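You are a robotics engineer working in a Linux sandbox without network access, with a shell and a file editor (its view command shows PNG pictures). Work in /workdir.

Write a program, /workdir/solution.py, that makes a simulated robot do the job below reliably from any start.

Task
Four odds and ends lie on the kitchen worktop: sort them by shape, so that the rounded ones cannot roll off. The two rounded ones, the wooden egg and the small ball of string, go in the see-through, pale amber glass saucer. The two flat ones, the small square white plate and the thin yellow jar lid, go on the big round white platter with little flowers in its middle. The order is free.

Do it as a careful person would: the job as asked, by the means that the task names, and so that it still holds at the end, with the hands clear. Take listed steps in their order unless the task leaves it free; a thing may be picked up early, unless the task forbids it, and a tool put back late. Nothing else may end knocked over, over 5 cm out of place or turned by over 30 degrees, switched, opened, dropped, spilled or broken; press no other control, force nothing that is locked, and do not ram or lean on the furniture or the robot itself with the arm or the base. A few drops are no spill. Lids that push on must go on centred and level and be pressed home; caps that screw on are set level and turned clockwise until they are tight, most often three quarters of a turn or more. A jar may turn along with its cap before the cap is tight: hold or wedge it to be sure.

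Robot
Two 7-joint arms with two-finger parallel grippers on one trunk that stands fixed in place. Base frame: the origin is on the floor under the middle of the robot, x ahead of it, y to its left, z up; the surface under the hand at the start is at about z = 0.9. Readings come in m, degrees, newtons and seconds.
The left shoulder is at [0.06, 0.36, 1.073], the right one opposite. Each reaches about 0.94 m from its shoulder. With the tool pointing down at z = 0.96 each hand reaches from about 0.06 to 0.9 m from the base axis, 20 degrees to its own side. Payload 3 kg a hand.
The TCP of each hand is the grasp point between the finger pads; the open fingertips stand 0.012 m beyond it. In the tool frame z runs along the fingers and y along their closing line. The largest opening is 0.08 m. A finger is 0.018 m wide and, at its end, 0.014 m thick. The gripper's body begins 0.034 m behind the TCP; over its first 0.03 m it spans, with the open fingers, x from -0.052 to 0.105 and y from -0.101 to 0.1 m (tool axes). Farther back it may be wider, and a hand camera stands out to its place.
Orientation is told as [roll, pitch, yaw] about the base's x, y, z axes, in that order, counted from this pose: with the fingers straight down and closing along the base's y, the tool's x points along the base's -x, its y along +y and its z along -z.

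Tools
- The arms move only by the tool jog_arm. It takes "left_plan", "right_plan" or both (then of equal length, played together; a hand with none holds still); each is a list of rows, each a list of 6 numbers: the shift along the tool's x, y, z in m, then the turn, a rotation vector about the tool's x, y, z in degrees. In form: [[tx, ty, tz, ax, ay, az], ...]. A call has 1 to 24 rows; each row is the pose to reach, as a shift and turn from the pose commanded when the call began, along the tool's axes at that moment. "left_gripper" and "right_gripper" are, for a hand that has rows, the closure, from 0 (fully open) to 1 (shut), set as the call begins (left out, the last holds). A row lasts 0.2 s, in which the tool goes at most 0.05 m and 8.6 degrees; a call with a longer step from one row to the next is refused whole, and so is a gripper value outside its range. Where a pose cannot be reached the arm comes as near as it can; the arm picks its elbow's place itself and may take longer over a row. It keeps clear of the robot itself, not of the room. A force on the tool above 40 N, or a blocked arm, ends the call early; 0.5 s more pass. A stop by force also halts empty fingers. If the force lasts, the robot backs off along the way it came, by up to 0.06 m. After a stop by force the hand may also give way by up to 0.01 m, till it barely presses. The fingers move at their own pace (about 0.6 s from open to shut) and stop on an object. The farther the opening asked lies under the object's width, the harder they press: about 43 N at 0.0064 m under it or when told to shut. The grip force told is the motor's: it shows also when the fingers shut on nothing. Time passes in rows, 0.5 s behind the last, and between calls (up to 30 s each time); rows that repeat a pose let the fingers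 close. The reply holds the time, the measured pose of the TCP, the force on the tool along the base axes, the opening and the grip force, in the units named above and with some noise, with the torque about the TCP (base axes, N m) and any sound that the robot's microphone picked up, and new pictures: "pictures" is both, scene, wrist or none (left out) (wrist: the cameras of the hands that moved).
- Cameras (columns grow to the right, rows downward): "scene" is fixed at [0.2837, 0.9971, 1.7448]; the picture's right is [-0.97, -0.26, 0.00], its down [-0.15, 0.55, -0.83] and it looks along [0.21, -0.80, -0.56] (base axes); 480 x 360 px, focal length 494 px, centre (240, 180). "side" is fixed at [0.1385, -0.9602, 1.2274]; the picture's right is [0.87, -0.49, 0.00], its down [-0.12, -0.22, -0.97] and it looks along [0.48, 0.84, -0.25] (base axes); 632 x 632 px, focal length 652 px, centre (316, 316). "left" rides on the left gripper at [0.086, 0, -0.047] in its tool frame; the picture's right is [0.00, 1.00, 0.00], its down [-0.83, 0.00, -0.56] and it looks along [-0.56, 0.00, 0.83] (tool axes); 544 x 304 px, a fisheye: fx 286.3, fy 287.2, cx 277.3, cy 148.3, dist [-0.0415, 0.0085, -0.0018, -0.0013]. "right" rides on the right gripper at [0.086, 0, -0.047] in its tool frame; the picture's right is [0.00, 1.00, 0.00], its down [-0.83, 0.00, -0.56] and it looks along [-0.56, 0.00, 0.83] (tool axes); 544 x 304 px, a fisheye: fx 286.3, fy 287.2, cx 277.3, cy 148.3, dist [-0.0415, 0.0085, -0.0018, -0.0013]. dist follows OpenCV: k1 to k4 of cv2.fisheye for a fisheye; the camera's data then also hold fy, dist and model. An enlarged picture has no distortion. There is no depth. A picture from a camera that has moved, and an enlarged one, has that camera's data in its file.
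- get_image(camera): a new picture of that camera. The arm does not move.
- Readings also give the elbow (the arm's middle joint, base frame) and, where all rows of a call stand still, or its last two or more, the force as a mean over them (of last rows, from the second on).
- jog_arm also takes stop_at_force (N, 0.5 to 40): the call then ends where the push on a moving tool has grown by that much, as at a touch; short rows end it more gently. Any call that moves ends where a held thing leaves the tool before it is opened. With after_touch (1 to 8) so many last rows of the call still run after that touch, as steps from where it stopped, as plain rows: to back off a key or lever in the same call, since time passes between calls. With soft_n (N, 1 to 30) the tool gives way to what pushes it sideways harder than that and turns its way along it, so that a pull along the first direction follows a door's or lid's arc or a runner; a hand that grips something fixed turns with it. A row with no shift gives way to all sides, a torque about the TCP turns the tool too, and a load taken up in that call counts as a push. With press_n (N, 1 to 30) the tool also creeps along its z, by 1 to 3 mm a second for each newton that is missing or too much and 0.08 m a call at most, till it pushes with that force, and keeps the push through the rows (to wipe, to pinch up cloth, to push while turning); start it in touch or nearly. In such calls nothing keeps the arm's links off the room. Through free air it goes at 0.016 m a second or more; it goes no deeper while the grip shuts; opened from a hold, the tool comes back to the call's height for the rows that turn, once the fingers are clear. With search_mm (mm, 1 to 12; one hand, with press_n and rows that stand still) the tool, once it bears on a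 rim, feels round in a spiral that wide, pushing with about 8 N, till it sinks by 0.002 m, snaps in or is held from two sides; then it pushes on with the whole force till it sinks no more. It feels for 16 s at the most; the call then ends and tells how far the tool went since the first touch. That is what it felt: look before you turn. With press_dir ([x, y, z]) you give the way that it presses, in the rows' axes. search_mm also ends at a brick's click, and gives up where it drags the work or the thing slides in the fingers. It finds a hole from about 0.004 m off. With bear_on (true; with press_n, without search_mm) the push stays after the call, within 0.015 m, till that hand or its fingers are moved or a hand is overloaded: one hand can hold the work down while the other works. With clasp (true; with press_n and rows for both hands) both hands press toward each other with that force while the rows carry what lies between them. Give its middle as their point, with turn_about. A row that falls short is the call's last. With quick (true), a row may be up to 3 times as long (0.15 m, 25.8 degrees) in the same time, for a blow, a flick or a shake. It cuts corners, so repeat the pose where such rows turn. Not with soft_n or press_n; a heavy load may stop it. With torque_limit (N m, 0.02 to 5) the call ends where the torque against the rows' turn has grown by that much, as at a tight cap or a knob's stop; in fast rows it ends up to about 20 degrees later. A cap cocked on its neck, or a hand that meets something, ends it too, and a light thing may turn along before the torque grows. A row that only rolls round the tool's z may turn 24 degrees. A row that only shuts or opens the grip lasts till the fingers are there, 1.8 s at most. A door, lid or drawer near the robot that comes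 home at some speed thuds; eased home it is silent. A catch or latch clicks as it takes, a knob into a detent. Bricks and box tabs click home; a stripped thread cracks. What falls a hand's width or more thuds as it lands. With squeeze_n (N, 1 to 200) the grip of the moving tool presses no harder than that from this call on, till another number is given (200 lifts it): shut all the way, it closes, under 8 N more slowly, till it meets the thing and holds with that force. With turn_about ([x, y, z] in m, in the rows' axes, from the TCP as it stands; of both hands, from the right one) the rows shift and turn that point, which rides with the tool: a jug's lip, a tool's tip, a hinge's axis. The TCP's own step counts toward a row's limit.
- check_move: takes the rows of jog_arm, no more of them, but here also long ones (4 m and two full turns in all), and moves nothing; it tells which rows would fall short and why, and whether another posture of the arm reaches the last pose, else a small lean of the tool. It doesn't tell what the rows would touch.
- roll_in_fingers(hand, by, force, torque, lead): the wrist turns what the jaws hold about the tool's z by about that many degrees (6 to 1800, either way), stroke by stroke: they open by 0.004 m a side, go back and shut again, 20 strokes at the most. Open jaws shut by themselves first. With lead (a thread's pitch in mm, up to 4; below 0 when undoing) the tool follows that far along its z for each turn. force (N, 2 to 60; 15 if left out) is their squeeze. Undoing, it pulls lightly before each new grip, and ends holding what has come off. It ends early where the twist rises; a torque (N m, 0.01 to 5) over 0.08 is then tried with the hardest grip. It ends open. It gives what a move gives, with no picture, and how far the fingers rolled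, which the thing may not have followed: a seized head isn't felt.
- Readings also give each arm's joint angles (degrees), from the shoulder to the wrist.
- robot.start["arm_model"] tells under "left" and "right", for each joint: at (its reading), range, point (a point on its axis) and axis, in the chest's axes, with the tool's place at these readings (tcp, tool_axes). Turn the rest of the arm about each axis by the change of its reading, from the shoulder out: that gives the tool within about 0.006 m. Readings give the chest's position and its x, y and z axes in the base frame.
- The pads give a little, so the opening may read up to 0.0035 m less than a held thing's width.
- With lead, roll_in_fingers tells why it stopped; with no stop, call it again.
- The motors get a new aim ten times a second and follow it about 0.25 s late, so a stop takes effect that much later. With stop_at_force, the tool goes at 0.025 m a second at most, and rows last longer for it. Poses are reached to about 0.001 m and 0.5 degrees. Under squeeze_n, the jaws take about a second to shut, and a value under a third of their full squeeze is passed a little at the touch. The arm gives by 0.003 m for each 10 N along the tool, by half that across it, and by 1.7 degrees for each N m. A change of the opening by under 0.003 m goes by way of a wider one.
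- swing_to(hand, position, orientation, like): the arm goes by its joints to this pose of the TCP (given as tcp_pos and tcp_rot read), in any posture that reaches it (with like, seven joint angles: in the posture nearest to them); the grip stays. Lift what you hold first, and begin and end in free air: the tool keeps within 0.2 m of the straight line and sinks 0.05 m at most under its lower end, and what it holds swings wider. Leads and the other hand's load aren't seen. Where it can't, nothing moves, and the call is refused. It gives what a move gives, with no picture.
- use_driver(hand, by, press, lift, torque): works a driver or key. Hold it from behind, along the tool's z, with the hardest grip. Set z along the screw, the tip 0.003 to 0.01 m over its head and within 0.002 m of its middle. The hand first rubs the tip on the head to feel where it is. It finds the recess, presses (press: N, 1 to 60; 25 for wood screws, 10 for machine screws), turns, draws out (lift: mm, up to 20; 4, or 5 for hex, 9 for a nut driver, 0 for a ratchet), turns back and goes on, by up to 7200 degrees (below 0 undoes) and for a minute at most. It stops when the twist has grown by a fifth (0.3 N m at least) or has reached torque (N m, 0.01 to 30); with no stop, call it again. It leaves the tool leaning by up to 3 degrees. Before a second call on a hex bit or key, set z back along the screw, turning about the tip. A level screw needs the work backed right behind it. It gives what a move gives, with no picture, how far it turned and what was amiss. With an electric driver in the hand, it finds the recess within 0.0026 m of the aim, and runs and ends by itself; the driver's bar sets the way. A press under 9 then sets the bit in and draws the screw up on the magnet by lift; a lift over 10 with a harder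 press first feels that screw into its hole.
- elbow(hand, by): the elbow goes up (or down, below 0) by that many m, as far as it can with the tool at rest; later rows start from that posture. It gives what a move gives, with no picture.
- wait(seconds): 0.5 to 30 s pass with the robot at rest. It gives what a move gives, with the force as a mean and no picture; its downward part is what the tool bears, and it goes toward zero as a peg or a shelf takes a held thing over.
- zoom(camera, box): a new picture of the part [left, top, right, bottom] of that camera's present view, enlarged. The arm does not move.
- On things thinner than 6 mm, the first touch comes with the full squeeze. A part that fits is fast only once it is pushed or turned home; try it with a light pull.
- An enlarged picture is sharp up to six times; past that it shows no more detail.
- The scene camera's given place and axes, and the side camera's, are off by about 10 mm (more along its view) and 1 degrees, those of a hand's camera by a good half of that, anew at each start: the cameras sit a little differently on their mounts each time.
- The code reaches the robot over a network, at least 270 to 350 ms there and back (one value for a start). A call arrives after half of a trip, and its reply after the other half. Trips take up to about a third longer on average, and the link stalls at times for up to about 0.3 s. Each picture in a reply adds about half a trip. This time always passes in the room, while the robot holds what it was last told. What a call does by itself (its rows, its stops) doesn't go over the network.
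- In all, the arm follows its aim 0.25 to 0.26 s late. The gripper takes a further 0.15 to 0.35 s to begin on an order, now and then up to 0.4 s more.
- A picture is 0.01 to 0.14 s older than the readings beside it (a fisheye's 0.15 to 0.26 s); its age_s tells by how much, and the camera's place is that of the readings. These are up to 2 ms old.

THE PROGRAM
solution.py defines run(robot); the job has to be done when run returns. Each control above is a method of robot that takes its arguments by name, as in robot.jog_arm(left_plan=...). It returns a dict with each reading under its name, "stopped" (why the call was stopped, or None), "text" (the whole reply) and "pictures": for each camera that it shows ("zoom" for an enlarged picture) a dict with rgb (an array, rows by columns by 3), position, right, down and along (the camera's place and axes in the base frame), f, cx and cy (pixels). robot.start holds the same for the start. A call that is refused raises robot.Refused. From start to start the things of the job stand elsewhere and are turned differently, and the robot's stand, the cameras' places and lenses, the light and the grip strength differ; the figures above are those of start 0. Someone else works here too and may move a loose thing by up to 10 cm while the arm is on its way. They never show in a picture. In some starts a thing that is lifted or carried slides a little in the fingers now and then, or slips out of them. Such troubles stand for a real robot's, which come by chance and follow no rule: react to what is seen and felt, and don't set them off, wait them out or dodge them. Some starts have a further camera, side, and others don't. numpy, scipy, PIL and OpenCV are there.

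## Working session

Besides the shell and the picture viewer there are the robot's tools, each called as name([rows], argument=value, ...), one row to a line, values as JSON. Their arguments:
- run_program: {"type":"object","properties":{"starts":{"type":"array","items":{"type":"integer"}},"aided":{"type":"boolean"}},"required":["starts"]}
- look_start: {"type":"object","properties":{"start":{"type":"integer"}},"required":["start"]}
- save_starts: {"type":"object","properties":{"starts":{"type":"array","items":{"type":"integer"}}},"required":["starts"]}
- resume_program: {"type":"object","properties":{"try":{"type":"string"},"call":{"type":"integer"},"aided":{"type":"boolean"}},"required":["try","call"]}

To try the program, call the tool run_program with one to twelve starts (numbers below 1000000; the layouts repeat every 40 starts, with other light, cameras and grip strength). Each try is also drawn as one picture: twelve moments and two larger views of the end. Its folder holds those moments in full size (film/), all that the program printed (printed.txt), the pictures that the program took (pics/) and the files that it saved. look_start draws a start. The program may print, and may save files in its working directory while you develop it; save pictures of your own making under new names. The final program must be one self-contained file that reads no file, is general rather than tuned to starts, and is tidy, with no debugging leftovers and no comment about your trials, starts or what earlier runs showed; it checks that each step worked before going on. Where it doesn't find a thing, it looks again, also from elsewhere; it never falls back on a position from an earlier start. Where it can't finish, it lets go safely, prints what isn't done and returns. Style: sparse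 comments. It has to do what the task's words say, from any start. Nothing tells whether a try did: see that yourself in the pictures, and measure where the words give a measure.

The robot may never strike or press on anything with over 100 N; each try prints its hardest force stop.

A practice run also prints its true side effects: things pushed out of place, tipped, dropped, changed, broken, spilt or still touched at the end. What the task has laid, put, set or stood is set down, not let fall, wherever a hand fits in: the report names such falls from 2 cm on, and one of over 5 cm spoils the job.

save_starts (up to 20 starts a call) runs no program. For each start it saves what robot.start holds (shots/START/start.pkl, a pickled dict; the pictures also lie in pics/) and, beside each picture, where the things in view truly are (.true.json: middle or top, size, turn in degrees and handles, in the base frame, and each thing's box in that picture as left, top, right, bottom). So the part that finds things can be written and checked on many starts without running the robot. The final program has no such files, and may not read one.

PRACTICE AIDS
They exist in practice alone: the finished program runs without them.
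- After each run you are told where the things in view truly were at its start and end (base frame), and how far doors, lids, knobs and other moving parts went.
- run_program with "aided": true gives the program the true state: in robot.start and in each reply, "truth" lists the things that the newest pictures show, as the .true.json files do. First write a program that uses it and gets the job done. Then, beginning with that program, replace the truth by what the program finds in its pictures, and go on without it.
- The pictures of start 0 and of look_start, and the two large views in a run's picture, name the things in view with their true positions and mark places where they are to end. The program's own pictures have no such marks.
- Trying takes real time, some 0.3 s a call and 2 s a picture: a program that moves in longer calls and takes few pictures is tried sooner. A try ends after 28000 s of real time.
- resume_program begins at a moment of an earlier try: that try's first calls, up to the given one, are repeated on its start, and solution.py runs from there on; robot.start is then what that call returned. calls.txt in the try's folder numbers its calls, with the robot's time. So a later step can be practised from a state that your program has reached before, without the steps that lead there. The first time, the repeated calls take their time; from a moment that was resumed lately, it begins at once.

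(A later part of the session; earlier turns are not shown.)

```bash
cd /workdir; ls; wc -l src/*; cat build.sh; cat src/a_head.py src/b_see.py
```

```text
build.sh
dev
pics
runs
shots
solution.py
src
src_v1
src_v2
src_v3
src_v4
src_v5
start0
view
  190 src/a_head.py
  342 src/b_see.py
  204 src/c_room.py
  155 src/d_arm.py
  507 src/e_job.py
 1398 total
#!/bin/sh
cd /workdir; cat src/*.py > solution.py
[ "$1" = dev ] && cat dev/debug.py >> solution.py
python3 -c "import ast;ast.parse(open('solution.py').read())" && wc -l solution.py; date
"""Sort four things by shape: egg and ball into the saucer, square plate and lid onto the platter.

The hand cameras calibrate themselves, map the worktop by stereo and find the things by their
outlines. Every move is checked against that map, every step against what is seen and felt.

A pose is (x, y, z, yaw, lean about x, lean about y) in metres and degrees, in the base frame.
A spot tells how a thing lies: (x, y, z of its foot, turn in radians, x and y of its upright axis).
"""
import heapq
from collections import Counter
from dataclasses import dataclass
from functools import cached_property
from itertools import islice, product

import cv2
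import numpy as np
from scipy import ndimage
from scipy.optimize import least_squares
from scipy.spatial import cKDTree
from scipy.spatial.transform import Rotation

HANDS = ("left", "right")
TOOL_DOWN = np.diag([-1.0, 1.0, -1.0])
UP = np.array([0.0, 0.0, 1.0])
ALL_ROUND = np.radians(np.arange(0, 360, 7.5))
WORKTOP_Z = 0.9
HEADROOM = 0.45
FINGERTIP = 0.012
FULL_GAP = 0.08
SQUEEZE = 28
TOUCH = 3.5
APPROACH = 0.055
CARRY = 0.046
TALL = 0.05
WORKING_ROOM, LOOKING_ROOM = 0.025, 0.07
LIKELY = 0.28
NORMAL_BOX, WIDE_BOX = [66, 140, 488, 156], [0, 0, 544, 304]

# The shut hand in the tool frame, mirrored in y: tip, finger, body, rear block, camera, wrist.
HAND_BOXES = np.array([((-0.0095, 0.0, -0.015), (0.0095, 0.014, FINGERTIP)),
                       ((-0.0095, 0.0, -0.040), (0.0095, 0.026, -0.008)),
                       ((-0.026, -0.101, -0.110), (0.026, 0.101, -0.034)),
                       ((-0.052, -0.101, -0.110), (0.033, 0.101, -0.045)),
                       ((0.020, -0.016, -0.100), (0.103, 0.016, -0.049)),
                       ((-0.080, -0.080, -0.150), (0.050, 0.080, -0.100)),
                       ((-0.050, -0.050, -0.290), (0.050, 0.050, -0.140))])


class Setback(Exception):
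    """A step did not work out; the job goes on from a new look."""


@dataclass(frozen=True, eq=False)
class Kind:
    """`sure` is the likeness that settles it, and `relief` the weight of stereo depth in that.

    `tint` bounds how much more yellow and more red it is than its surroundings.
    """
    name: str
    shape: str
    radius: float
    height: float
    sure: float
    tint: tuple
    relief: float = 0.0
    turns: tuple = (0.0,)
    half_length: float = 0.0
    floor_radius: float = 0.0
    floor_height: float = 0.0


EGG = Kind("wooden egg", "oval", 0.0205, 0.040, 0.57, ((0.03, 0.35), (-0.01, 0.40)), relief=0.08,
           turns=tuple(np.radians(range(0, 180, 20))), half_length=0.030)
BALL = Kind("ball of string", "drum", 0.0195, 0.042, 0.52, ((0.02, 0.25), (-0.2, 0.2)), relief=0.2)
LID = Kind("yellow lid", "drum", 0.0385, 0.011, 0.45, ((0.20, 0.90), (-0.15, 0.20)))
PLATE = Kind("square plate", "square", 0.050, 0.010, 0.52, ((-0.15, 0.03), (-0.30, 0.06)),
             turns=tuple(np.radians(range(0, 90, 6))), floor_height=0.0047)
SAUCER = Kind("glass saucer", "dish", 0.078, 0.021, 0.48, ((-0.03, 0.20), (-0.10, 0.15)),
              floor_radius=0.050, floor_height=0.005)
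PLATTER = Kind("platter", "dish", 0.148, 0.022, 0.55, ((-0.15, 0.05), (-0.30, 0.02)),
               floor_radius=0.096, floor_height=0.006)
GOALS = {PLATE: PLATTER, LID: PLATTER, EGG: SAUCER, BALL: SAUCER}
DISHES, FLAT, ROUNDED = (PLATTER, SAUCER), (PLATE, LID), (EGG, BALL)
PARTNERS = {PLATE: LID, LID: PLATE, EGG: BALL, BALL: EGG}


def heading(angle):
    return np.stack([np.cos(angle), np.sin(angle)], -1)


def unit(vectors):
    return vectors / np.linalg.norm(vectors, axis=-1, keepdims=True)


def apart(a, b):
    """Distance over the worktop."""
    return np.linalg.norm(np.asarray(a)[..., :2] - np.asarray(b)[..., :2], axis=-1)


def grid(*axes):
    """All combinations of the values, as one flat array for each axis."""
    return [values.ravel() for values in np.meshgrid(*axes, indexing="ij")]


def disc(centre, radius, step):
    line = np.arange(-int(radius / step), int(radius / step) + 1) * step
    offsets = np.transpose(grid(line, line))
    return centre[:2] + offsets[np.linalg.norm(offsets, axis=1) <= radius]


def thinned(points, cell):
    """Indices of one point for each cube of that size."""
    codes = np.int64(points / cell) @ (1 << 16) ** np.arange(points.shape[1])
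    return np.unique(codes, return_index=True)[1]


def rotation(pose):
    lean = Rotation.from_rotvec(pose[..., [4, 5, 3]] * [1, 1, 0], degrees=True)
    yaw = Rotation.from_rotvec(pose[..., 3:4] * UP, degrees=True)
    return (lean * yaw).as_matrix() @ TOOL_DOWN


def thing_axes(spots):
    """Along, across and up, as rows."""
    up = np.concatenate([spots[..., 4:], np.sqrt(1 - (spots[..., 4:] ** 2).sum(-1))[..., None]], -1)
    across = unit(np.cross(up, np.insert(heading(spots[..., 3]), 2, 0, -1)))
    return np.stack([np.cross(across, up), across, up], -2)


def posed(position, yaw, pitch=0.0, roll=0.0):
    """Pitch leans the fingers ahead along the yaw, roll leans them to its left."""
    lean = (roll - 1j * pitch) * np.exp(1j * np.radians(yaw))
    return np.concatenate([position, np.stack([yaw, lean.real, lean.imag], -1)], -1)


def shifted(pose, shift):
    return pose + np.concatenate([shift, np.zeros_like(shift)], -1)


def backed(pose, distance):
    return shifted(pose, -distance * rotation(pose)[..., 2])


def hand_boxes(gap):
    """Low and high corners of the boxes, with the fingers that far apart."""
    spread = np.outer(np.arange(len(HAND_BOXES)) < 2, (0, 0.5, 0))
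    return [HAND_BOXES[:, end] + np.multiply.outer(gap, spread) for end in (0, 1)]


def dish_height(dish, distance):
    """How high a dish's surface is at that distance from its middle; 0 beyond its rim."""
    return np.interp(abs(distance), (dish.floor_radius, dish.radius),
                     (dish.floor_height, dish.height), right=0)


def extent(kind, angle):
    """How far a thing reaches from its middle, at that angle to its length."""
    along, across = abs(np.cos(angle)), abs(np.sin(angle))
    if kind.shape == "square":
        return kind.radius * (along + across)
    return np.hypot((kind.half_length or kind.radius) * along, kind.radius * across)


def reach(kind, spots, origin):
    """How far a thing at each of the spots reaches from `origin`, in all directions."""
    offsets = (spots[..., :2] - origin[:2]) @ heading(ALL_ROUND).T
    return offsets + extent(kind, ALL_ROUND - spots[..., 3:4])


def gap_between(kind, spots, other, other_spot):
    return (-reach(kind, spots, other_spot) - extent(other, ALL_ROUND - other_spot[3])).max(-1)


def surface(kind, spot):
    """Points on a thing's surface; a dish's flat floor is left out."""
    if kind.shape == "dish":
        radii = np.linspace(kind.floor_radius + 0.004, kind.radius, 7)
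        layers = zip(radii / kind.radius, dish_height(kind, radii))
    elif kind.shape == "oval":
        angles = np.linspace(0.2, np.pi - 0.2, 9)
        layers = zip(np.sin(angles), kind.height / 2 * (1 - np.cos(angles)))
    else:
        layers = [(1, z) for z in np.linspace(0, kind.height, 2 + int(kind.height / 0.01))]
        layers += [(scale, kind.height) for scale in (0.25, 0.5, 0.75)]
    ring = heading(np.linspace(0, 2 * np.pi, 8 * int(kind.radius * 160), endpoint=False))
    if kind.shape == "square":
        ring /= abs(ring).max(1, keepdims=True)
    ring *= (kind.half_length or kind.radius, kind.radius)
    points = np.vstack([np.insert(scale * ring, 2, z, 1) for scale, z in layers])
    return spot[:3] + points @ thing_axes(spot)

# ---------------------------------------------------------------------------------- pictures

def colour(rgb):
    """Log brightness, yellowness and redness."""
    r, g, b = np.moveaxis(np.log(np.float32(rgb) + 10), -1, 0)
    return np.stack([(r + g + b) / 3, g - b - 1.2 * (r - g), r - g], -1)


class View:
    """One undistorted picture of a hand camera; `hidden` holds point sets that block it."""

    def __init__(self, picture, mount, hidden):
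        self.rgb = picture["rgb"]
        self.f = picture["f"]
        self.middle = complex(picture["cx"] - 0.5, picture["cy"] - 0.5)
        u, _, v = np.linalg.svd(np.stack([picture[k] for k in ("right", "down", "along")], 1))
        self.given_axes, self.given_origin = u @ v, np.array(picture["position"])
        self.mount, self.pair = mount, None
        blocked = np.zeros(self.rgb.shape[:2], np.uint8)
        for points in hidden:
            pixels, depth = self.project(points)
            pixels = pixels[depth > 0.01]
            if len(pixels) > 2:
                hull = cv2.convexHull(np.int32(np.stack([pixels.real, pixels.imag], 1)))
                cv2.fillConvexPoly(blocked, hull, 1)
        self.open = cv2.dilate(blocked, np.ones((25, 25), np.uint8)) == 0
        self.open[[0, -1]] = self.open[:, [0, -1]] = False

    @property
    def axes(self):
        return self.given_axes @ self.mount.turn

    @property
    def origin(self):
        return self.given_origin + self.given_axes @ self.mount.shift

    def project(self, points):
        """Pixels as complex numbers (column + i row), and depths."""
        local = np.float32(points - self.origin) @ np.float32(self.axes)
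        scale = np.float32(self.f) / np.maximum(local[..., 2], 1e-3)
        return (local[..., 0] + 1j * local[..., 1]) * scale + self.middle, local[..., 2]

    def index(self, pixels):
        rows, columns = self.open.shape
        return (np.clip(pixels.imag + 0.5, 0, rows - 1).astype(np.int32),
                np.clip(pixels.real + 0.5, 0, columns - 1).astype(np.int32))

    def rays(self, pixels):
        slope = (pixels - self.middle) / self.f
        return np.stack([slope.real, slope.imag, np.ones(slope.shape)], -1)

    @cached_property
    def edges(self):
        """Edge direction (doubled angle, length up to 127), finely and coarsely smoothed."""
        channels = colour(cv2.GaussianBlur(np.float32(self.rgb), (0, 0), 0.7))
        channels *= np.float32([1.0, 0.7, 1.5]) / 32
        x, y = cv2.Scharr(channels, -1, 1, 0), cv2.Scharr(channels, -1, 0, 1)
        xx, yy, xy = (np.einsum("ijk,ijk->ij", *slopes) for slopes in ((x, x), (y, y), (x, y)))
        tensor = np.dstack([xx - yy, 2 * xy, xx + yy + 0.012 ** 2])
        smoothed = (cv2.GaussianBlur(tensor, (0, 0), sigma) for sigma in (0.7, 1.8))
        return [np.uint8(128.5 + 127 * t[..., :2] / t[..., 2:]) for t in smoothed]

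    def edges_at(self, pixels, fine):
        """As complex numbers of length up to 1."""
        where = np.complex64(pixels)[..., None].view(np.float32)
        values = cv2.remap(self.edges[0 if fine else 1], where, None, cv2.INTER_LINEAR)
        return ((np.float32(values) - 128) / 127).view(np.complex64)[..., 0]

    @cached_property
    def features(self):
        grey = cv2.createCLAHE(2.0, (4, 4)).apply(cv2.cvtColor(self.rgb, cv2.COLOR_RGB2GRAY))
        sift = cv2.SIFT_create(1500, contrastThreshold=0.015, enable_precise_upscale=True)
        points, codes = sift.detectAndCompute(grey, np.uint8(self.open))
        rays = self.rays(np.array([complex(*p.pt) for p in points], complex))
        return rays, unit(codes) if points else None


class Mount:
    """How a hand camera really sits, from features that its views share and the level worktop."""
    USUAL_ERROR = np.repeat([0.005, 0.01], 3)

    def __init__(self):
        self.error = np.zeros(6)
        self.shift, self.turn = np.zeros(3), np.eye(3)
        self.views, self.pairs, self.rays = [], np.zeros((0, 2), int), np.zeros((0, 2, 3))
        self.ground, self.seen_in = np.zeros((0, 3)), np.zeros(0, int)

    def stereo(self, views):
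        """The depth of two views; the first few pairs also serve to calibrate the camera."""
        if len(self.views) >= 20:
            return Stereo(*views)
        for view in views:
            self.add(view)
        self.solve()
        pair = Stereo(*views)
        ground = pair.local[abs(pair.points[:, 2] - WORKTOP_Z) < 0.03][::100]
        self.ground = np.r_[self.ground, ground]
        self.seen_in = np.r_[self.seen_in, np.full(len(ground), self.views.index(pair.view))]
        self.solve()
        return pair

    def add(self, view):
        rays, codes = view.features
        for i, other in list(enumerate(self.views))[-8:]:
            moved = np.linalg.norm(other.given_origin - view.given_origin) > 0.02
            if moved and min(len(rays), len(other.features[0])) > 10:
                unlike = 1 - other.features[1] @ codes.T
                nearest, least = unlike.argmin(1), unlike.min(1)
                unlike[np.arange(len(unlike)), nearest] = 2
                good = np.flatnonzero(least < 0.6 * unlike.min(1))
                good = good[::len(good) // 150 + 1]
                matched = np.stack([other.features[0][good], rays[nearest[good]]], 1)
                self.rays = np.r_[self.rays, matched]
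                self.pairs = np.r_[self.pairs, np.tile([i, len(self.views)], (len(good), 1))]
        self.views.append(view)

    def misses(self, error):
        """By how many pixels matched rays pass each other, and how high the ground points lie."""
        given = np.array([view.given_axes for view in self.views])
        axes = given @ Rotation.from_rotvec(error[3:]).as_matrix()
        eyes = np.array([view.given_origin for view in self.views]) + given @ error[:3]
        a, b = unit(np.einsum("npij,npj->pni", axes[self.pairs], self.rays))
        base = eyes[self.pairs[:, 1]] - eyes[self.pairs[:, 0]]
        spread = np.sqrt((np.cross(base, a) ** 2 + np.cross(base, b) ** 2).sum(1))
        heights = (axes[self.seen_in, 2] * self.ground).sum(1) + eyes[self.seen_in, 2]
        return np.r_[self.views[0].f * (np.cross(a, b) * base).sum(1) / spread,
                     (heights - WORKTOP_Z) / 0.007]

    def solve(self):
        """Gauss-Newton steps that trust the far-off misses less and less."""
        for scale in (4.0, 2.0, 1.0, 0.5, 0.3, 0.3):
            misses = self.misses(self.error)
            slopes = [(self.misses(self.error + step) - misses) / 1e-5 for step in 1e-5 * np.eye(6)]
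            weights = 1 / (1 + (misses / scale) ** 2)
            system = np.r_[np.transpose(slopes) * weights[:, None], np.diag(1 / self.USUAL_ERROR)]
            wanted = np.r_[misses * weights, self.error / self.USUAL_ERROR]
            self.error = self.error - np.linalg.lstsq(system, wanted, rcond=None)[0]
        self.shift, self.turn = self.error[:3], Rotation.from_rotvec(self.error[3:]).as_matrix()


class Stereo:
    """Depth from two views that lie side by side; it is kept in the pixels of `view`."""

    def __init__(self, view, other):
        if (other.origin - view.origin) @ view.axes[:, 0] < 0:
            view, other = other, view
        base = other.origin - view.origin
        down = unit(np.cross(view.axes[:, 2], base))
        level = np.stack([unit(base), down, np.cross(unit(base), down)], 1)
        lens = np.array([[view.f, 0, view.middle.real], [0, view.f, view.middle.imag], [0, 0, 1]])
        size = view.open.shape[::-1]
        warps = [lens @ level.T @ v.axes @ np.linalg.inv(lens) for v in (view, other)]
        left, right = (cv2.warpPerspective(self.texture(v), w, size)
                       for v, w in zip((view, other), warps))
        shift = self.match(left, right)
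        shift = cv2.warpPerspective(shift, warps[0], size,
                                    flags=cv2.INTER_NEAREST | cv2.WARP_INVERSE_MAP)
        shift = np.where((shift > 12) & view.open, shift, np.nan)[::2, ::2]
        rows, columns = 2 * np.indices(shift.shape)
        rays = view.rays(columns + 1j * rows)
        self.view, self.base, view.pair = view, np.linalg.norm(base), self
        self.depth = np.float32(view.f * self.base / shift / (rays @ (view.axes.T @ level[:, 2])))
        self.local = np.float32(rays * self.depth[..., None])[np.isfinite(shift)]

    @staticmethod
    def texture(view):
        brightness = colour(cv2.GaussianBlur(np.float32(view.rgb), (0, 0), 0.7))[..., 0]
        detail = brightness - cv2.GaussianBlur(brightness, (0, 0), 4)
        detail /= np.sqrt(cv2.GaussianBlur(detail * detail, (0, 0), 4)) + 0.012
        return detail * view.open

    @staticmethod
    def match(left, right, span=128):
        matcher = cv2.StereoSGBM_create(0, span, 7, P1=400, P2=3200, disp12MaxDiff=1,
                                        preFilterCap=40, uniquenessRatio=12,
                                        mode=cv2.STEREO_SGBM_MODE_HH)
        padded = np.uint8(np.clip(128 + 50 * np.pad([left, right], ((0, 0), (16, 16), (span, 0))),
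                                  0, 255))
        raw = np.vstack([matcher.compute(*padded[:, top:top + 160])[16:-16, span:]
                         for top in range(0, len(left), 128)])
        rows, columns = np.indices(raw.shape, np.float32)
        moved = cv2.remap(right, columns - raw / np.float32(16), rows, cv2.INTER_LINEAR)
        both, first, second = (cv2.blur(i, (9, 9)) for i in (left * moved, left ** 2, moved ** 2))
        raw[both < 0.6 * np.sqrt(abs(first * second) + 1e-6)] = 0
        return cv2.filterSpeckles(raw, 0, 150, 16)[0] / np.float32(16)

    @property
    def points(self):
        return self.local @ self.view.axes.T + self.view.origin

    def beyond(self, points):
        """How far behind the points a surface is seen, in units of the accuracy; NaN if none is."""
        pixels, depth = self.view.project(points)
        accuracy = 0.004 + 0.7 * depth ** 2 / (self.view.f * self.base)
        rows, columns = self.view.index(pixels)
        seen = np.where(depth > 0.05, self.depth[rows // 2, columns // 2], np.nan)
        return (seen - depth) / accuracy

    def votes(self, points):
        """For points on a surface that is seen, against those seen through; more if near."""
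        beyond, squares = self.beyond(points), ((points - self.view.origin) ** 2).sum(1)
        return ((abs(beyond) < 1) - 1.0 * (beyond > 1.5)) / squares


# ---------------------------------------------------------------------------- finding things

def outline(kind, spots, eye, count):
    """The contour that a thing shows to a camera at `eye`, for each of the spots."""
    circle = np.insert(heading(np.linspace(0, 2 * np.pi, count, endpoint=False)), 2, 0, 1)
    foot, axes = spots[:, None, :3], thing_axes(spots)
    sight = (eye - foot) @ axes.transpose(0, 2, 1)
    if kind.shape == "oval":
        sizes = np.array([kind.half_length, kind.radius, kind.height / 2])
        sight = sight / sizes - UP
        near = 1 / (sight ** 2).sum(2, keepdims=True)
        first = unit(np.cross(sight, [0.01, 0.02, 1.0]))
        ring = circle[:, :1] * first + circle[:, 1:2] * unit(np.cross(sight, first))
        return foot + ((UP + sight * near + np.sqrt(abs(1 - near)) * ring) * sizes) @ axes
    rise = kind.height - 0.0015
    if kind.shape == "square":
        circle = np.clip(1.15 * circle / abs(circle).max(1, keepdims=True), -0.98, 0.98)
    if kind.shape == "drum":
        facing = circle @ unit(sight * [1, 1, 0] + 1e-9).transpose(0, 2, 1)
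        rise = kind.height * (0.5 - 0.39 * np.clip(2.6 * facing, -1, 1))
    return foot + (kind.radius * circle + UP * rise) @ axes


def match(kind, spots, views, fine):
    """How well the outline at each spot follows the edges of the views, from about 0 to 1."""
    total, weight = np.zeros(len(spots)), np.full(len(spots), 0.25)
    up = thing_axes(spots)[:, 2]
    for view in views:
        pixels, depth = view.project(spots[:, :3])
        sight = view.origin - spots[:, :3]
        distance = np.linalg.norm(sight, axis=1)
        face_on = np.clip(3 * (sight * up).sum(1) / distance - 0.5, 0, 1)
        inside = abs(pixels - view.middle) < view.f * (1.3 + kind.radius / distance)
        some = np.flatnonzero(inside & (depth > 0.04) & (distance < 0.85))
        if not len(some):
            continue
        pixels, _ = view.project(outline(kind, spots[some], view.origin, 96 if fine else 32))
        tangent = (np.roll(pixels, 1, 1) - np.roll(pixels, -1, 1)) ** 2
        seen = view.open[view.index(pixels)]
        nearness = (face_on * np.minimum(0.35 / distance, 1.5) ** 2)[some]
        agreement = -(view.edges_at(pixels, fine) * tangent.conj()).real / (abs(tangent) + 1e-9)
        total[some] += nearness * (seen * agreement).mean(1)
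        weight[some] += nearness * np.sqrt(seen.mean(1))
    return total / weight


def tint(kind, spot, views):
    """Colour inside the outline less the colour just outside it."""
    steps, weights = [], []
    for view in views:
        pixels, depth = view.project(outline(kind, spot[None], view.origin, 32)[0])
        middle = pixels.mean()
        inner, outer = (view.index(middle + np.outer(k, pixels - middle).ravel())
                        for k in ((0.3, 0.5, 0.7), 1 + np.array([0.012, 0.02]) / kind.radius))
        if depth.min() > 0.03 and min(view.open[inner].mean(), view.open[outer].mean()) > 0.4:
            inner, outer = (np.median(colour(view.rgb[i][view.open[i]]), 0) for i in (inner, outer))
            steps.append(inner - outer)
            weights.append(depth.mean() ** -2)
    return np.average(steps, 0, weights) if steps else np.zeros(3)


def refine(kind, spot, views):
    turning = len(kind.turns) > 1
    for step in (0.002, 0.0007, 0.00025):
        line = np.arange(-2, 3) * step
        turns = line[::2] / kind.radius * (2 if kind is EGG else 1) if turning else [0]
        spots = spot + np.transpose(grid(line, line, 0, turns, 0, 0))
        for _ in range(3):
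            scores = match(kind, spots, views, True)
            best = spots[scores.argmax()]
            if np.allclose(best, spot):
                break
            spots, spot = spots + best - spot, best
    return spot, scores.max()


def candidates(kind, rests, views, count):
    """The best few of the given spots, turned to fit, each with the score of its outline."""
    turns = np.outer(kind.turns, (0, 0, 0, 1, 0, 0))
    batches = np.array_split(rests, len(rests) // 2000 + 1)
    scores = np.hstack([[match(kind, batch + turn, views, False) for turn in turns]
                        for batch in batches])
    spots = rests + turns[scores.argmax(0)]
    scores = scores.max(0)
    found = []
    while len(found) < count and len(scores) and scores.max() > 0.15:
        spot = spots[scores.argmax()]
        scores[apart(spots, spot) < 0.016] = 0
        found.append(refine(kind, spot, views))
    return found


def relief(kind, spot, views):
    """From 1 where stereo sees just the thing's surface to -1 where it sees something else."""
    points, total, weight = surface(kind, spot), 0.0, 1e-6
    outward = unit(points - spot[:3] - UP * kind.height / 2)
    for view in views:
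        if view.pair:
            facing = points[(outward * unit(view.origin - points)).sum(1) > 0.35]
            miss = abs(view.pair.beyond(facing))
            nearness = np.isfinite(miss).any() / ((spot[:3] - view.origin) ** 2).sum()
            total += nearness * ((miss < 1).sum() - (miss > 1.5).sum()) / max(len(miss), 1)
            weight += nearness
    return total / weight


def likeness(kind, spot, score, views):
    """The outline's score, less a penalty for the wrong colour, and with the evidence of depth."""
    low, high = np.array(kind.tint).T
    steps = tint(kind, spot, views)[1:]
    off_colour = np.maximum(0, np.maximum(low - steps, steps - high)).sum()
    return score - 1.5 * off_colour + kind.relief * relief(kind, spot, views)


def distinct_likeness(kind, spot, score, views):
    """As likeness, but egg and ball must each fit the place better than the other does."""
    value = likeness(kind, spot, score, views)
    if kind in ROUNDED and value > 0.2:
        rival, line = PARTNERS[kind], np.arange(-3, 4) * 0.003
        for fit in candidates(rival, spot + np.transpose(grid(line, line, 0, 0, 0, 0)), views, 1):
            value -= 2 * max(0.0, likeness(rival, *fit, views) - value)
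    return value


def detect(kind, rests, views, count=6, known=None):
    """(likeness, spot) pairs, best first; close to a `known` spot a fair outline is enough."""
    fits = candidates(kind, rests, views, count)
    if known is not None:
        fits += candidates(kind, rests[apart(rests, known) < 0.015], views, 1)
    found = []
    for spot, score in sorted(fits, key=lambda fit: -fit[1]):
        if all(apart(spot, other) > kind.radius for _, other in found):
            trust = 0.0 if known is None else np.exp(-(apart(spot, known) / 0.03) ** 2)
            value = (trust * (score + kind.sure - LIKELY)
                     + (1 - trust) * distinct_likeness(kind, spot, score, views))
            found.append((value, spot))
    return sorted(found, key=lambda pair: -pair[0])
```

```bash
cd /workdir; cat src/c_room.py src/d_arm.py
```

```text
# ---------------------------------------------------------------------------------- the room

def solid(points, level):
    """The points without the specks that false stereo matches leave in the air."""
    if not len(points):
        return points
    cells = tuple(np.int32((points - points.min(0)) / 0.008).T)
    filled = np.zeros(np.max(cells, 1) + 1, bool)
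    filled[cells] = True
    group = ndimage.label(filled, np.ones((3, 3, 3)))[0][cells]
    size, low = np.bincount(group), np.bincount(group, points[:, 2] < level + 0.03)
    return points[(size >= np.where(low > 0, 8, 40))[group]]


class Room:
    """The worktop, what stands on it, and where the things of the job were last seen."""
    CELL, CORNER, SHAPE = 0.005, np.array([-0.1, -1.2]), (280, 480)

    def __init__(self):
        self.level = WORKTOP_Z
        self.pairs, self.spots, self.history, self.blocked_grasps = [], {}, [], []
        self.points = self.raised = np.zeros((0, 3))

    def add(self, pair, limbs):
        points = pair.points
        keep = (points[:, 2] > self.level - 0.03) & (points[:, 2] < self.level + 0.5)
        keep &= (apart(points, (0, 0)) < 1.25) & (cKDTree(limbs).query(points)[0] > 0.13)
        keep = np.flatnonzero(keep)
        pair.local = pair.local[keep[thinned(points[keep], 0.004)]]
        self.pairs.append(pair)
        self.points = np.vstack([p.points for p in self.pairs])
        heights = self.points[:, 2]
        if (abs(heights - self.level) < 0.01).sum() > 2000:
            for band in (0.02, 0.008, 0.004):
                self.level = np.median(heights[abs(heights - self.level) < band])
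        raised = self.points[heights > self.level + 0.014]
        raised = raised[thinned(raised, 0.005)]
        self.raised = raised[sum(p.votes(raised) for p in self.pairs) > 0.5]

    def views(self):
        return [pair.view for pair in self.pairs[-24:]]

    def note(self, kind, spot):
        self.spots[kind] = spot
        self.history.append((kind, spot))

    def clutter(self):
        """Raised points that do not belong to a thing of the job, where it is or has been."""
        points = self.raised
        for kind, spot in self.history:
            beside = apart(points, spot) > extent(kind, ALL_ROUND).max() + 0.012
            points = points[beside | (points[:, 2] > spot[2] + 0.06)]
        return solid(points, self.level)

    def obstacles(self, *ignored):
        things = [surface(kind, spot) for kind, spot in self.spots.items() if kind not in ignored]
        return np.vstack([self.clutter(), *things])

    def rests(self, kind, places):
        """The spots where a thing would lie at these places; a flat one tilts on a dish's rim."""
        spots = np.c_[places, np.full(len(places), self.level), np.zeros((len(places), 3))]
        span = 0.93 * kind.radius if kind in FLAT else 0.001
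        for dish in DISHES:
            if kind not in DISHES and dish in self.spots:
                outward, rim = places - self.spots[dish][:2] + 1e-9, dish.radius
                middle = np.linalg.norm(outward, axis=1)
                inner = np.where((middle - span < rim) & (rim < middle), rim, middle - span)
                outer = np.where((middle <= rim) & (rim < middle + span), rim, middle + span)
                slope = (dish_height(dish, outer) - dish_height(dish, inner)) / (outer - inner)
                spots[:, 2] += dish_height(dish, inner) + slope * (middle - inner)
                spots[:, 4:] -= (kind in FLAT) * np.sin(np.arctan(slope))[:, None] * unit(outward)
        return spots

    def worktop(self, bare=False):
        """Places on the worktop, or on its bare parts, and how far inside the edges they are."""
        tolerance, hole = (0.005, 0.04) if bare else (0.03, 0.075)
        points = self.points[abs(self.points[:, 2] - self.level) < tolerance]
        cells = np.int32((points[:, :2] - self.CORNER) / self.CELL)
        cells = cells[((cells >= 0) & (cells < self.SHAPE)).all(1)]
        seen = np.zeros(self.SHAPE, np.uint8)
        seen[tuple(cells.T)] = 1
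        seen = cv2.morphologyEx(seen, cv2.MORPH_CLOSE, np.ones((int(hole / self.CELL) | 1,) * 2))
        seen = seen if bare else ndimage.binary_fill_holes(seen)
        inside = ndimage.distance_transform_edt(seen)[seen > 0] * self.CELL
        return (np.argwhere(seen) + 0.5) * self.CELL + self.CORNER, inside

    def holds(self, dish, kind):
        if dish not in self.spots or kind not in self.spots:
            return False
        return reach(kind, self.spots[kind], self.spots[dish]).max() < dish.radius - 0.004


class Space:
    """Tells how much room an arm's hand, and what it holds, has among some obstacle points."""
    ROUNDING = 0.005

    def __init__(self, arm, room, points, ample):
        self.arm, self.room, self.points, self.ample = arm, room, np.float32(points), ample
        self.tree = cKDTree(points, balanced_tree=False)

    def nearest(self, points, limit):
        return self.tree.query(points, distance_upper_bound=limit)[0]

    def distances(self, poses, gaps):
        """From the hand at each pose to the nearest low and tall point; below 0 if inside."""
        middles, size = backed(poses, 0.11)[:, :3], 0.185 + self.ample
        around = (self.points > middles.min(0) - size) & (self.points < middles.max(0) + size)
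        near, axes = self.points[around.all(1)], np.float32(rotation(poses).transpose(0, 2, 1))
        local = axes @ near.T - axes @ np.float32(poses[:, :3, None])
        local[:, 1] = abs(local[:, 1])
        boxes = np.float32(HAND_BOXES)[..., None]
        close = (local > boxes.min((0, 1)) - self.ample) & (local < boxes.max((0, 1)) + self.ample)
        which, point = np.nonzero(close.all(1))
        from_tcp = np.ascontiguousarray(local[which, :, point].T)
        from_finger = from_tcp - np.float32(np.outer((0, 0.5, 0), gaps[which]))
        cores = zip(boxes[:, 0] + self.ROUNDING, boxes[:, 1] - self.ROUNDING)
        squares = [((points - np.clip(points, *core)) ** 2).sum(0)
                   for points, core in zip([from_finger] * 2 + [from_tcp] * len(boxes), cores)]
        distances = np.full((2, len(poses)), self.ample)
        tall = np.int32(near[point, 2] > self.room.level + TALL)
        np.minimum.at(distances, (tall, which),
                      np.sqrt(np.min(squares, 0), dtype=float) - self.ROUNDING)
        return distances

    def clearance(self, poses, gaps, load=None):
        """For each pose, the room to low things and to tall ones, up to `ample`."""
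        gaps, turns = np.broadcast_to(gaps, len(poses)), rotation(poses)
        low, high = hand_boxes(gaps)
        up = turns[:, None, 2].copy()
        up[..., 1] = -abs(up[..., 1])
        lowest = poses[:, 2:3] - self.room.level + np.minimum(low * up, high * up).sum(2)
        below, beside = self.distances(poses, gaps)
        below = np.minimum(below, lowest[:, 2:].min(1))
        below[lowest[:, :2].min(1) <= 0] = -self.ROUNDING
        if load is not None:
            held = load @ turns.transpose(0, 2, 1) + poses[:, None, :3]
            below = np.minimum(below, self.nearest(held, self.ample).min(1))
        wrist = self.nearest(self.arm.wrist(poses), 0.085 + self.ample) - 0.085
        return np.c_[below, np.minimum(beside, wrist)]

    def ranked(self, poses, costs, gaps, least):
        """Indices of reachable poses with enough clearance, cheapest and roomiest first."""
        gaps = np.broadcast_to(gaps, len(poses))
        order = np.argsort(costs)[:np.isfinite(costs).sum()]
        order = order[self.arm.leeway(poses[order]) > 0][:4000] if len(order) else order
        waiting = []
        for first in range(0, len(order), 40):
            some = order[first:first + 40]
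            while waiting and waiting[0][0] <= costs[some[0]]:
                yield heapq.heappop(waiting)[1]
            rooms = self.clearance(poses[some], gaps[some])
            tightness = 8 * (1 - rooms / self.ample) ** 2 + 600 * np.maximum(0, 0.006 - rooms)
            for j in np.flatnonzero(rooms.min(1) >= least):
                heapq.heappush(waiting, (costs[some[j]] + tightness[j].sum(), some[j]))
        while waiting:
            yield heapq.heappop(waiting)[1]

    def approachable(self, poses, costs, gaps, least):
        """As ranked, but only poses that the hand can come to and leave along its fingers."""
        gaps, backs = np.broadcast_to(gaps, len(poses)), np.linspace(0, APPROACH, 5)[1:, None]
        for i in self.ranked(poses, costs, gaps, least):
            if self.clearance(backed(poses[i], backs), gaps[i]).min() >= least:
                yield i

    def ways(self, goal):
        """Waypoints to the goal, best first; what is held should stay well over the worktop."""
        ends = np.array([self.arm.pose, goal])
        outward = ends[:, :2] - self.arm.shoulder[:2]
        spare = np.maximum(np.linalg.norm(outward, axis=1, keepdims=True) - 0.36, 0)
        across = np.cross(UP, ends[1, :3] - ends[0, :3]) / (apart(*ends) + 0.01)
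        asides = (0, 0.05, -0.05, 0.1, -0.1) if self.arm.held else (0,)
        ways, costs = [], []
        for rise, back, aside in product((0, 0.02, 0.05, 0.09, 0.14, 0.2), (0, 0.05, 0.11, 0.2),
                                         asides):
            corners = ends.copy()
            corners[:, 2] = np.maximum(ends[:, 2], ends[:, 2].min() + rise)
            corners[:, :2] -= np.minimum(back, spare) * unit(outward)
            bend = [shifted(corners.mean(0), aside * across)] if aside else []
            ways.append([corners[0], *bend, corners[1], goal])
            costs.append(6 * rise + back + abs(aside))
        if self.arm.held:
            places, inside = self.room.worktop()
            safe = cKDTree(np.r_[places[inside > 0.065], ends[:, :2]])
            costs = np.add(costs, [10 * safe.query(np.array(way)[:, :2])[0].max() for way in ways])
        return [ways[i] for i in np.argsort(costs, kind="stable")]

    def route(self, goal, onward=()):
        """The best clear way to the goal, or None; it may be tight only near tight ends."""
        arm = self.arm
        ends = np.array([arm.pose, goal])
        at_ends = self.clearance(ends, arm.gap, arm.load) - 0.002
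        least_leeway = min(-1.0, arm.leeway(arm.pose) - 0.2)

        def clear(way):
            poses = between([arm.pose, *way], 0.01, 5)
            from_ends = np.linalg.norm(poses[:, None, :3] - ends[:, :3], axis=2, keepdims=True)
            needed = np.minimum((at_ends + 0.1 * from_ends).min(1), 0.56 * self.ample)
            return (arm.leeway(poses).min() > least_leeway
                    and (self.clearance(poses, arm.gap, arm.load) >= needed).all())

        ways = islice(filter(clear, self.ways(goal)), 4)
        return next((way for way in ways if arm.can_follow([*way, *onward])), None)


# ---------------------------------------------------------------------------------- the arms

def step_count(a, b, stride, twist):
    steps = max(np.linalg.norm((b - a)[:3]) / stride, np.linalg.norm((b - a)[3:]) / twist)
    return int(np.ceil(steps - 1e-6))


def between(way, stride, twist):
    """Evenly spaced poses along the waypoints, without the first."""
    poses = np.vstack([np.linspace(a, b, step_count(a, b, stride, twist) + 1)[1:]
                       for a, b in zip(way, way[1:])])
    return poses if len(poses) else np.array(way[-1:])


class Arm:
    """One arm; `pose` is what it was last told, `measured` where it really is."""
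    pose = np.zeros(6)

    def __init__(self, robot, side):
        self.robot, self.side, self.reading = robot, side, robot.start
        self.mirror = 1 if side == "right" else -1
        self.shoulder = np.add(robot.start["chest position"],
                               robot.start["arm_model"][side]["point"][0])
        self.home = posed(self.shoulder + [0.30, -0.03 * self.mirror, 0.10], 0)
        self.pose = self.measured
        self.mount = Mount()
        self.held = self.load = None

    @property
    def gap(self):
        return self.reading[f"{self.side}_finger_gap"]

    @property
    def parked(self):
        return np.allclose(self.pose, self.home)

    @property
    def measured(self):
        turn = Rotation.from_euler("xyz", self.reading[f"{self.side}_tcp_rot"], degrees=True)
        axis = np.cross(UP, turn.apply(UP))
        lean = Rotation.from_rotvec(axis / np.sinc(np.arcsin(np.linalg.norm(axis)) / np.pi))
        yaw = (lean.inv() * turn).as_rotvec(degrees=True)[2]
        yaw += 360 * round((self.pose[3] - yaw) / 360)
        return np.r_[self.reading[f"{self.side}_tcp_pos"], yaw, lean.as_rotvec(degrees=True)[:2]]

    def in_base_frame(self, points):
        return points @ rotation(self.measured).T + self.measured[:3]

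    def limbs(self):
        """Points along the arm, from the shoulder to the gripper."""
        joints = [self.shoulder, self.reading[f"{self.side}_elbow"], self.wrist(self.pose),
                  backed(self.pose, 0.24)[:3], backed(self.pose, 0.06)[:3]]
        return np.vstack([np.linspace(a, b, 10) for a, b in zip(joints, joints[1:])])

    def bearing(self, places):
        offset = places[..., :2] - self.shoulder[:2]
        return np.degrees(np.arctan2(offset[..., 1], offset[..., 0]))

    def wrist(self, poses):
        axis = rotation(poses)[..., 2]
        flange = poses[..., :3] - 0.207 * axis
        inward = self.shoulder - flange
        return flange + 0.088 * unit(inward - axis * (inward * axis).sum(-1, keepdims=True))

    def leeway(self, poses):
        """Above 0 within the arm's span and twist and, far out, low enough for wall cabinets."""
        span = np.linalg.norm(self.wrist(poses) - self.shoulder, axis=-1)
        twist = self.mirror * (poses[..., 3] - self.bearing(poses))
        top = backed(poses, 0.3)
        near, low = (0.69 - apart(top, (0, 0))) / 0.03, (WORKTOP_Z + HEADROOM - top[..., 2]) / 0.01
        return np.min([np.maximum(near, low), (span - 0.215) / 0.01, (0.704 - span) / 0.008,
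                       (154 - abs(twist - 46)) / 6], 0)

    def plan(self, poses):
        """The poses as rows of shifts and turns along the tool's present axes."""
        axes = rotation(self.pose)
        turns = Rotation.from_matrix(axes.T @ rotation(poses)).as_rotvec(degrees=True)
        for before, now in zip(turns, turns[1:]):
            if np.linalg.norm(now - before) > 180:
                now -= 360 * unit(now)
        return {f"{self.side}_plan": np.c_[(poses[:, :3] - self.pose[:3]) @ axes, turns].tolist()}

    def can_follow(self, way):
        try:
            reply = self.robot.check_move(**self.plan(between([self.pose, *way], 0.2, 40)))
        except self.robot.Refused:
            return False
        return "fall short" not in reply["text"]

    def jog(self, poses, **options):
        """Play the poses; tell whether a touch ended the call."""
        try:
            self.reading = self.robot.jog_arm(**self.plan(poses), **options)
        except self.robot.Refused as refusal:
            raise Setback(f"a move of the {self.side} arm was refused: {refusal}") from None
        stopped, line = self.reading["stopped"], between([self.pose, *poses], 0.0002, 1)
        self.pose = poses[-1]
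        if stopped:
            self.pose = line[np.linalg.norm(line[:, :3] - self.measured[:3], axis=1).argmin()]
        touched = bool(stopped) and "as much as was asked" in stopped
        error = self.measured - self.pose
        astray = np.linalg.norm(error[:3]) > 0.012 or abs(error[3:]).max() > 4
        if astray or (stopped and not touched):
            self.pose = self.measured
            raise Setback(f"the {self.side} arm did not get through: {stopped or 'it fell short'}")
        return touched

    def follow(self, way, stride=0.03):
        """Go through the waypoints, easing into each, in as few calls as will do."""
        batch, start = [], self.pose
        for end in between([start, *way], 22 * stride, 22 * 4.8):
            count = step_count(start, end, stride, 4.8) + 1
            share = np.linspace(0, 1, count + 1)[1:]
            if len(batch) + count > 24:
                self.jog(np.array(batch))
                batch = []
            batch += list(start + np.outer(share ** 2 * (3 - 2 * share), end - start))
            start = end
        self.jog(np.array(batch + batch[-1:])[:24])

    def nudge(self, shift):
        self.follow([shifted(self.pose, shift)], stride=0.012)

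    def settle(self, position, tolerance):
        """Work off the arm's own error, down to `tolerance` along the closing line."""
        for _ in range(4):
            error = position - self.measured[:3]
            across = error @ rotation(self.pose)[:, 1]
            if abs(across) < tolerance and np.linalg.norm(error) < 0.0035:
                return
            self.nudge(error)

    def feel(self, shift, creep=0.022):
        """Move by that much, the last `creep` of it very slowly; stop at a touch and tell of it."""
        end = shifted(self.pose, shift)
        slow = shifted(end, -unit(shift) * min(creep, np.linalg.norm(shift)))
        poses = np.vstack([between([self.pose, slow], 0.005, 1), between([slow, end], 0.002, 1)])
        return any(self.jog(poses[i:i + 24], stop_at_force=TOUCH) for i in range(0, len(poses), 24))

    def grip(self, gap):
        closure = {f"{self.side}_gripper": float(np.clip(1 - gap / FULL_GAP, 0, 1))}
        for _ in range(3):
            before = self.gap
            self.jog(np.tile(self.pose, (3, 1)), squeeze_n=SQUEEZE, **closure)
            gripping = gap == 0 and self.reading[f"{self.side}_grasp_force"] > 0.5 * SQUEEZE
            if gripping or abs(self.gap - gap) < 0.002 or abs(self.gap - before) < 0.0003:
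                return

    def view(self, box=NORMAL_BOX):
        picture = self.robot.zoom(camera=self.side, box=box)["pictures"]["zoom"]
        parts = [np.transpose(grid(*zip(low, high))) * (1, side, 1)
                 for low, high in islice(zip(*hand_boxes(self.gap)), 3) for side in (-1, 1)]
        parts += [self.load] if self.held else []
        return View(picture, self.mount, map(self.in_base_frame, parts))
```

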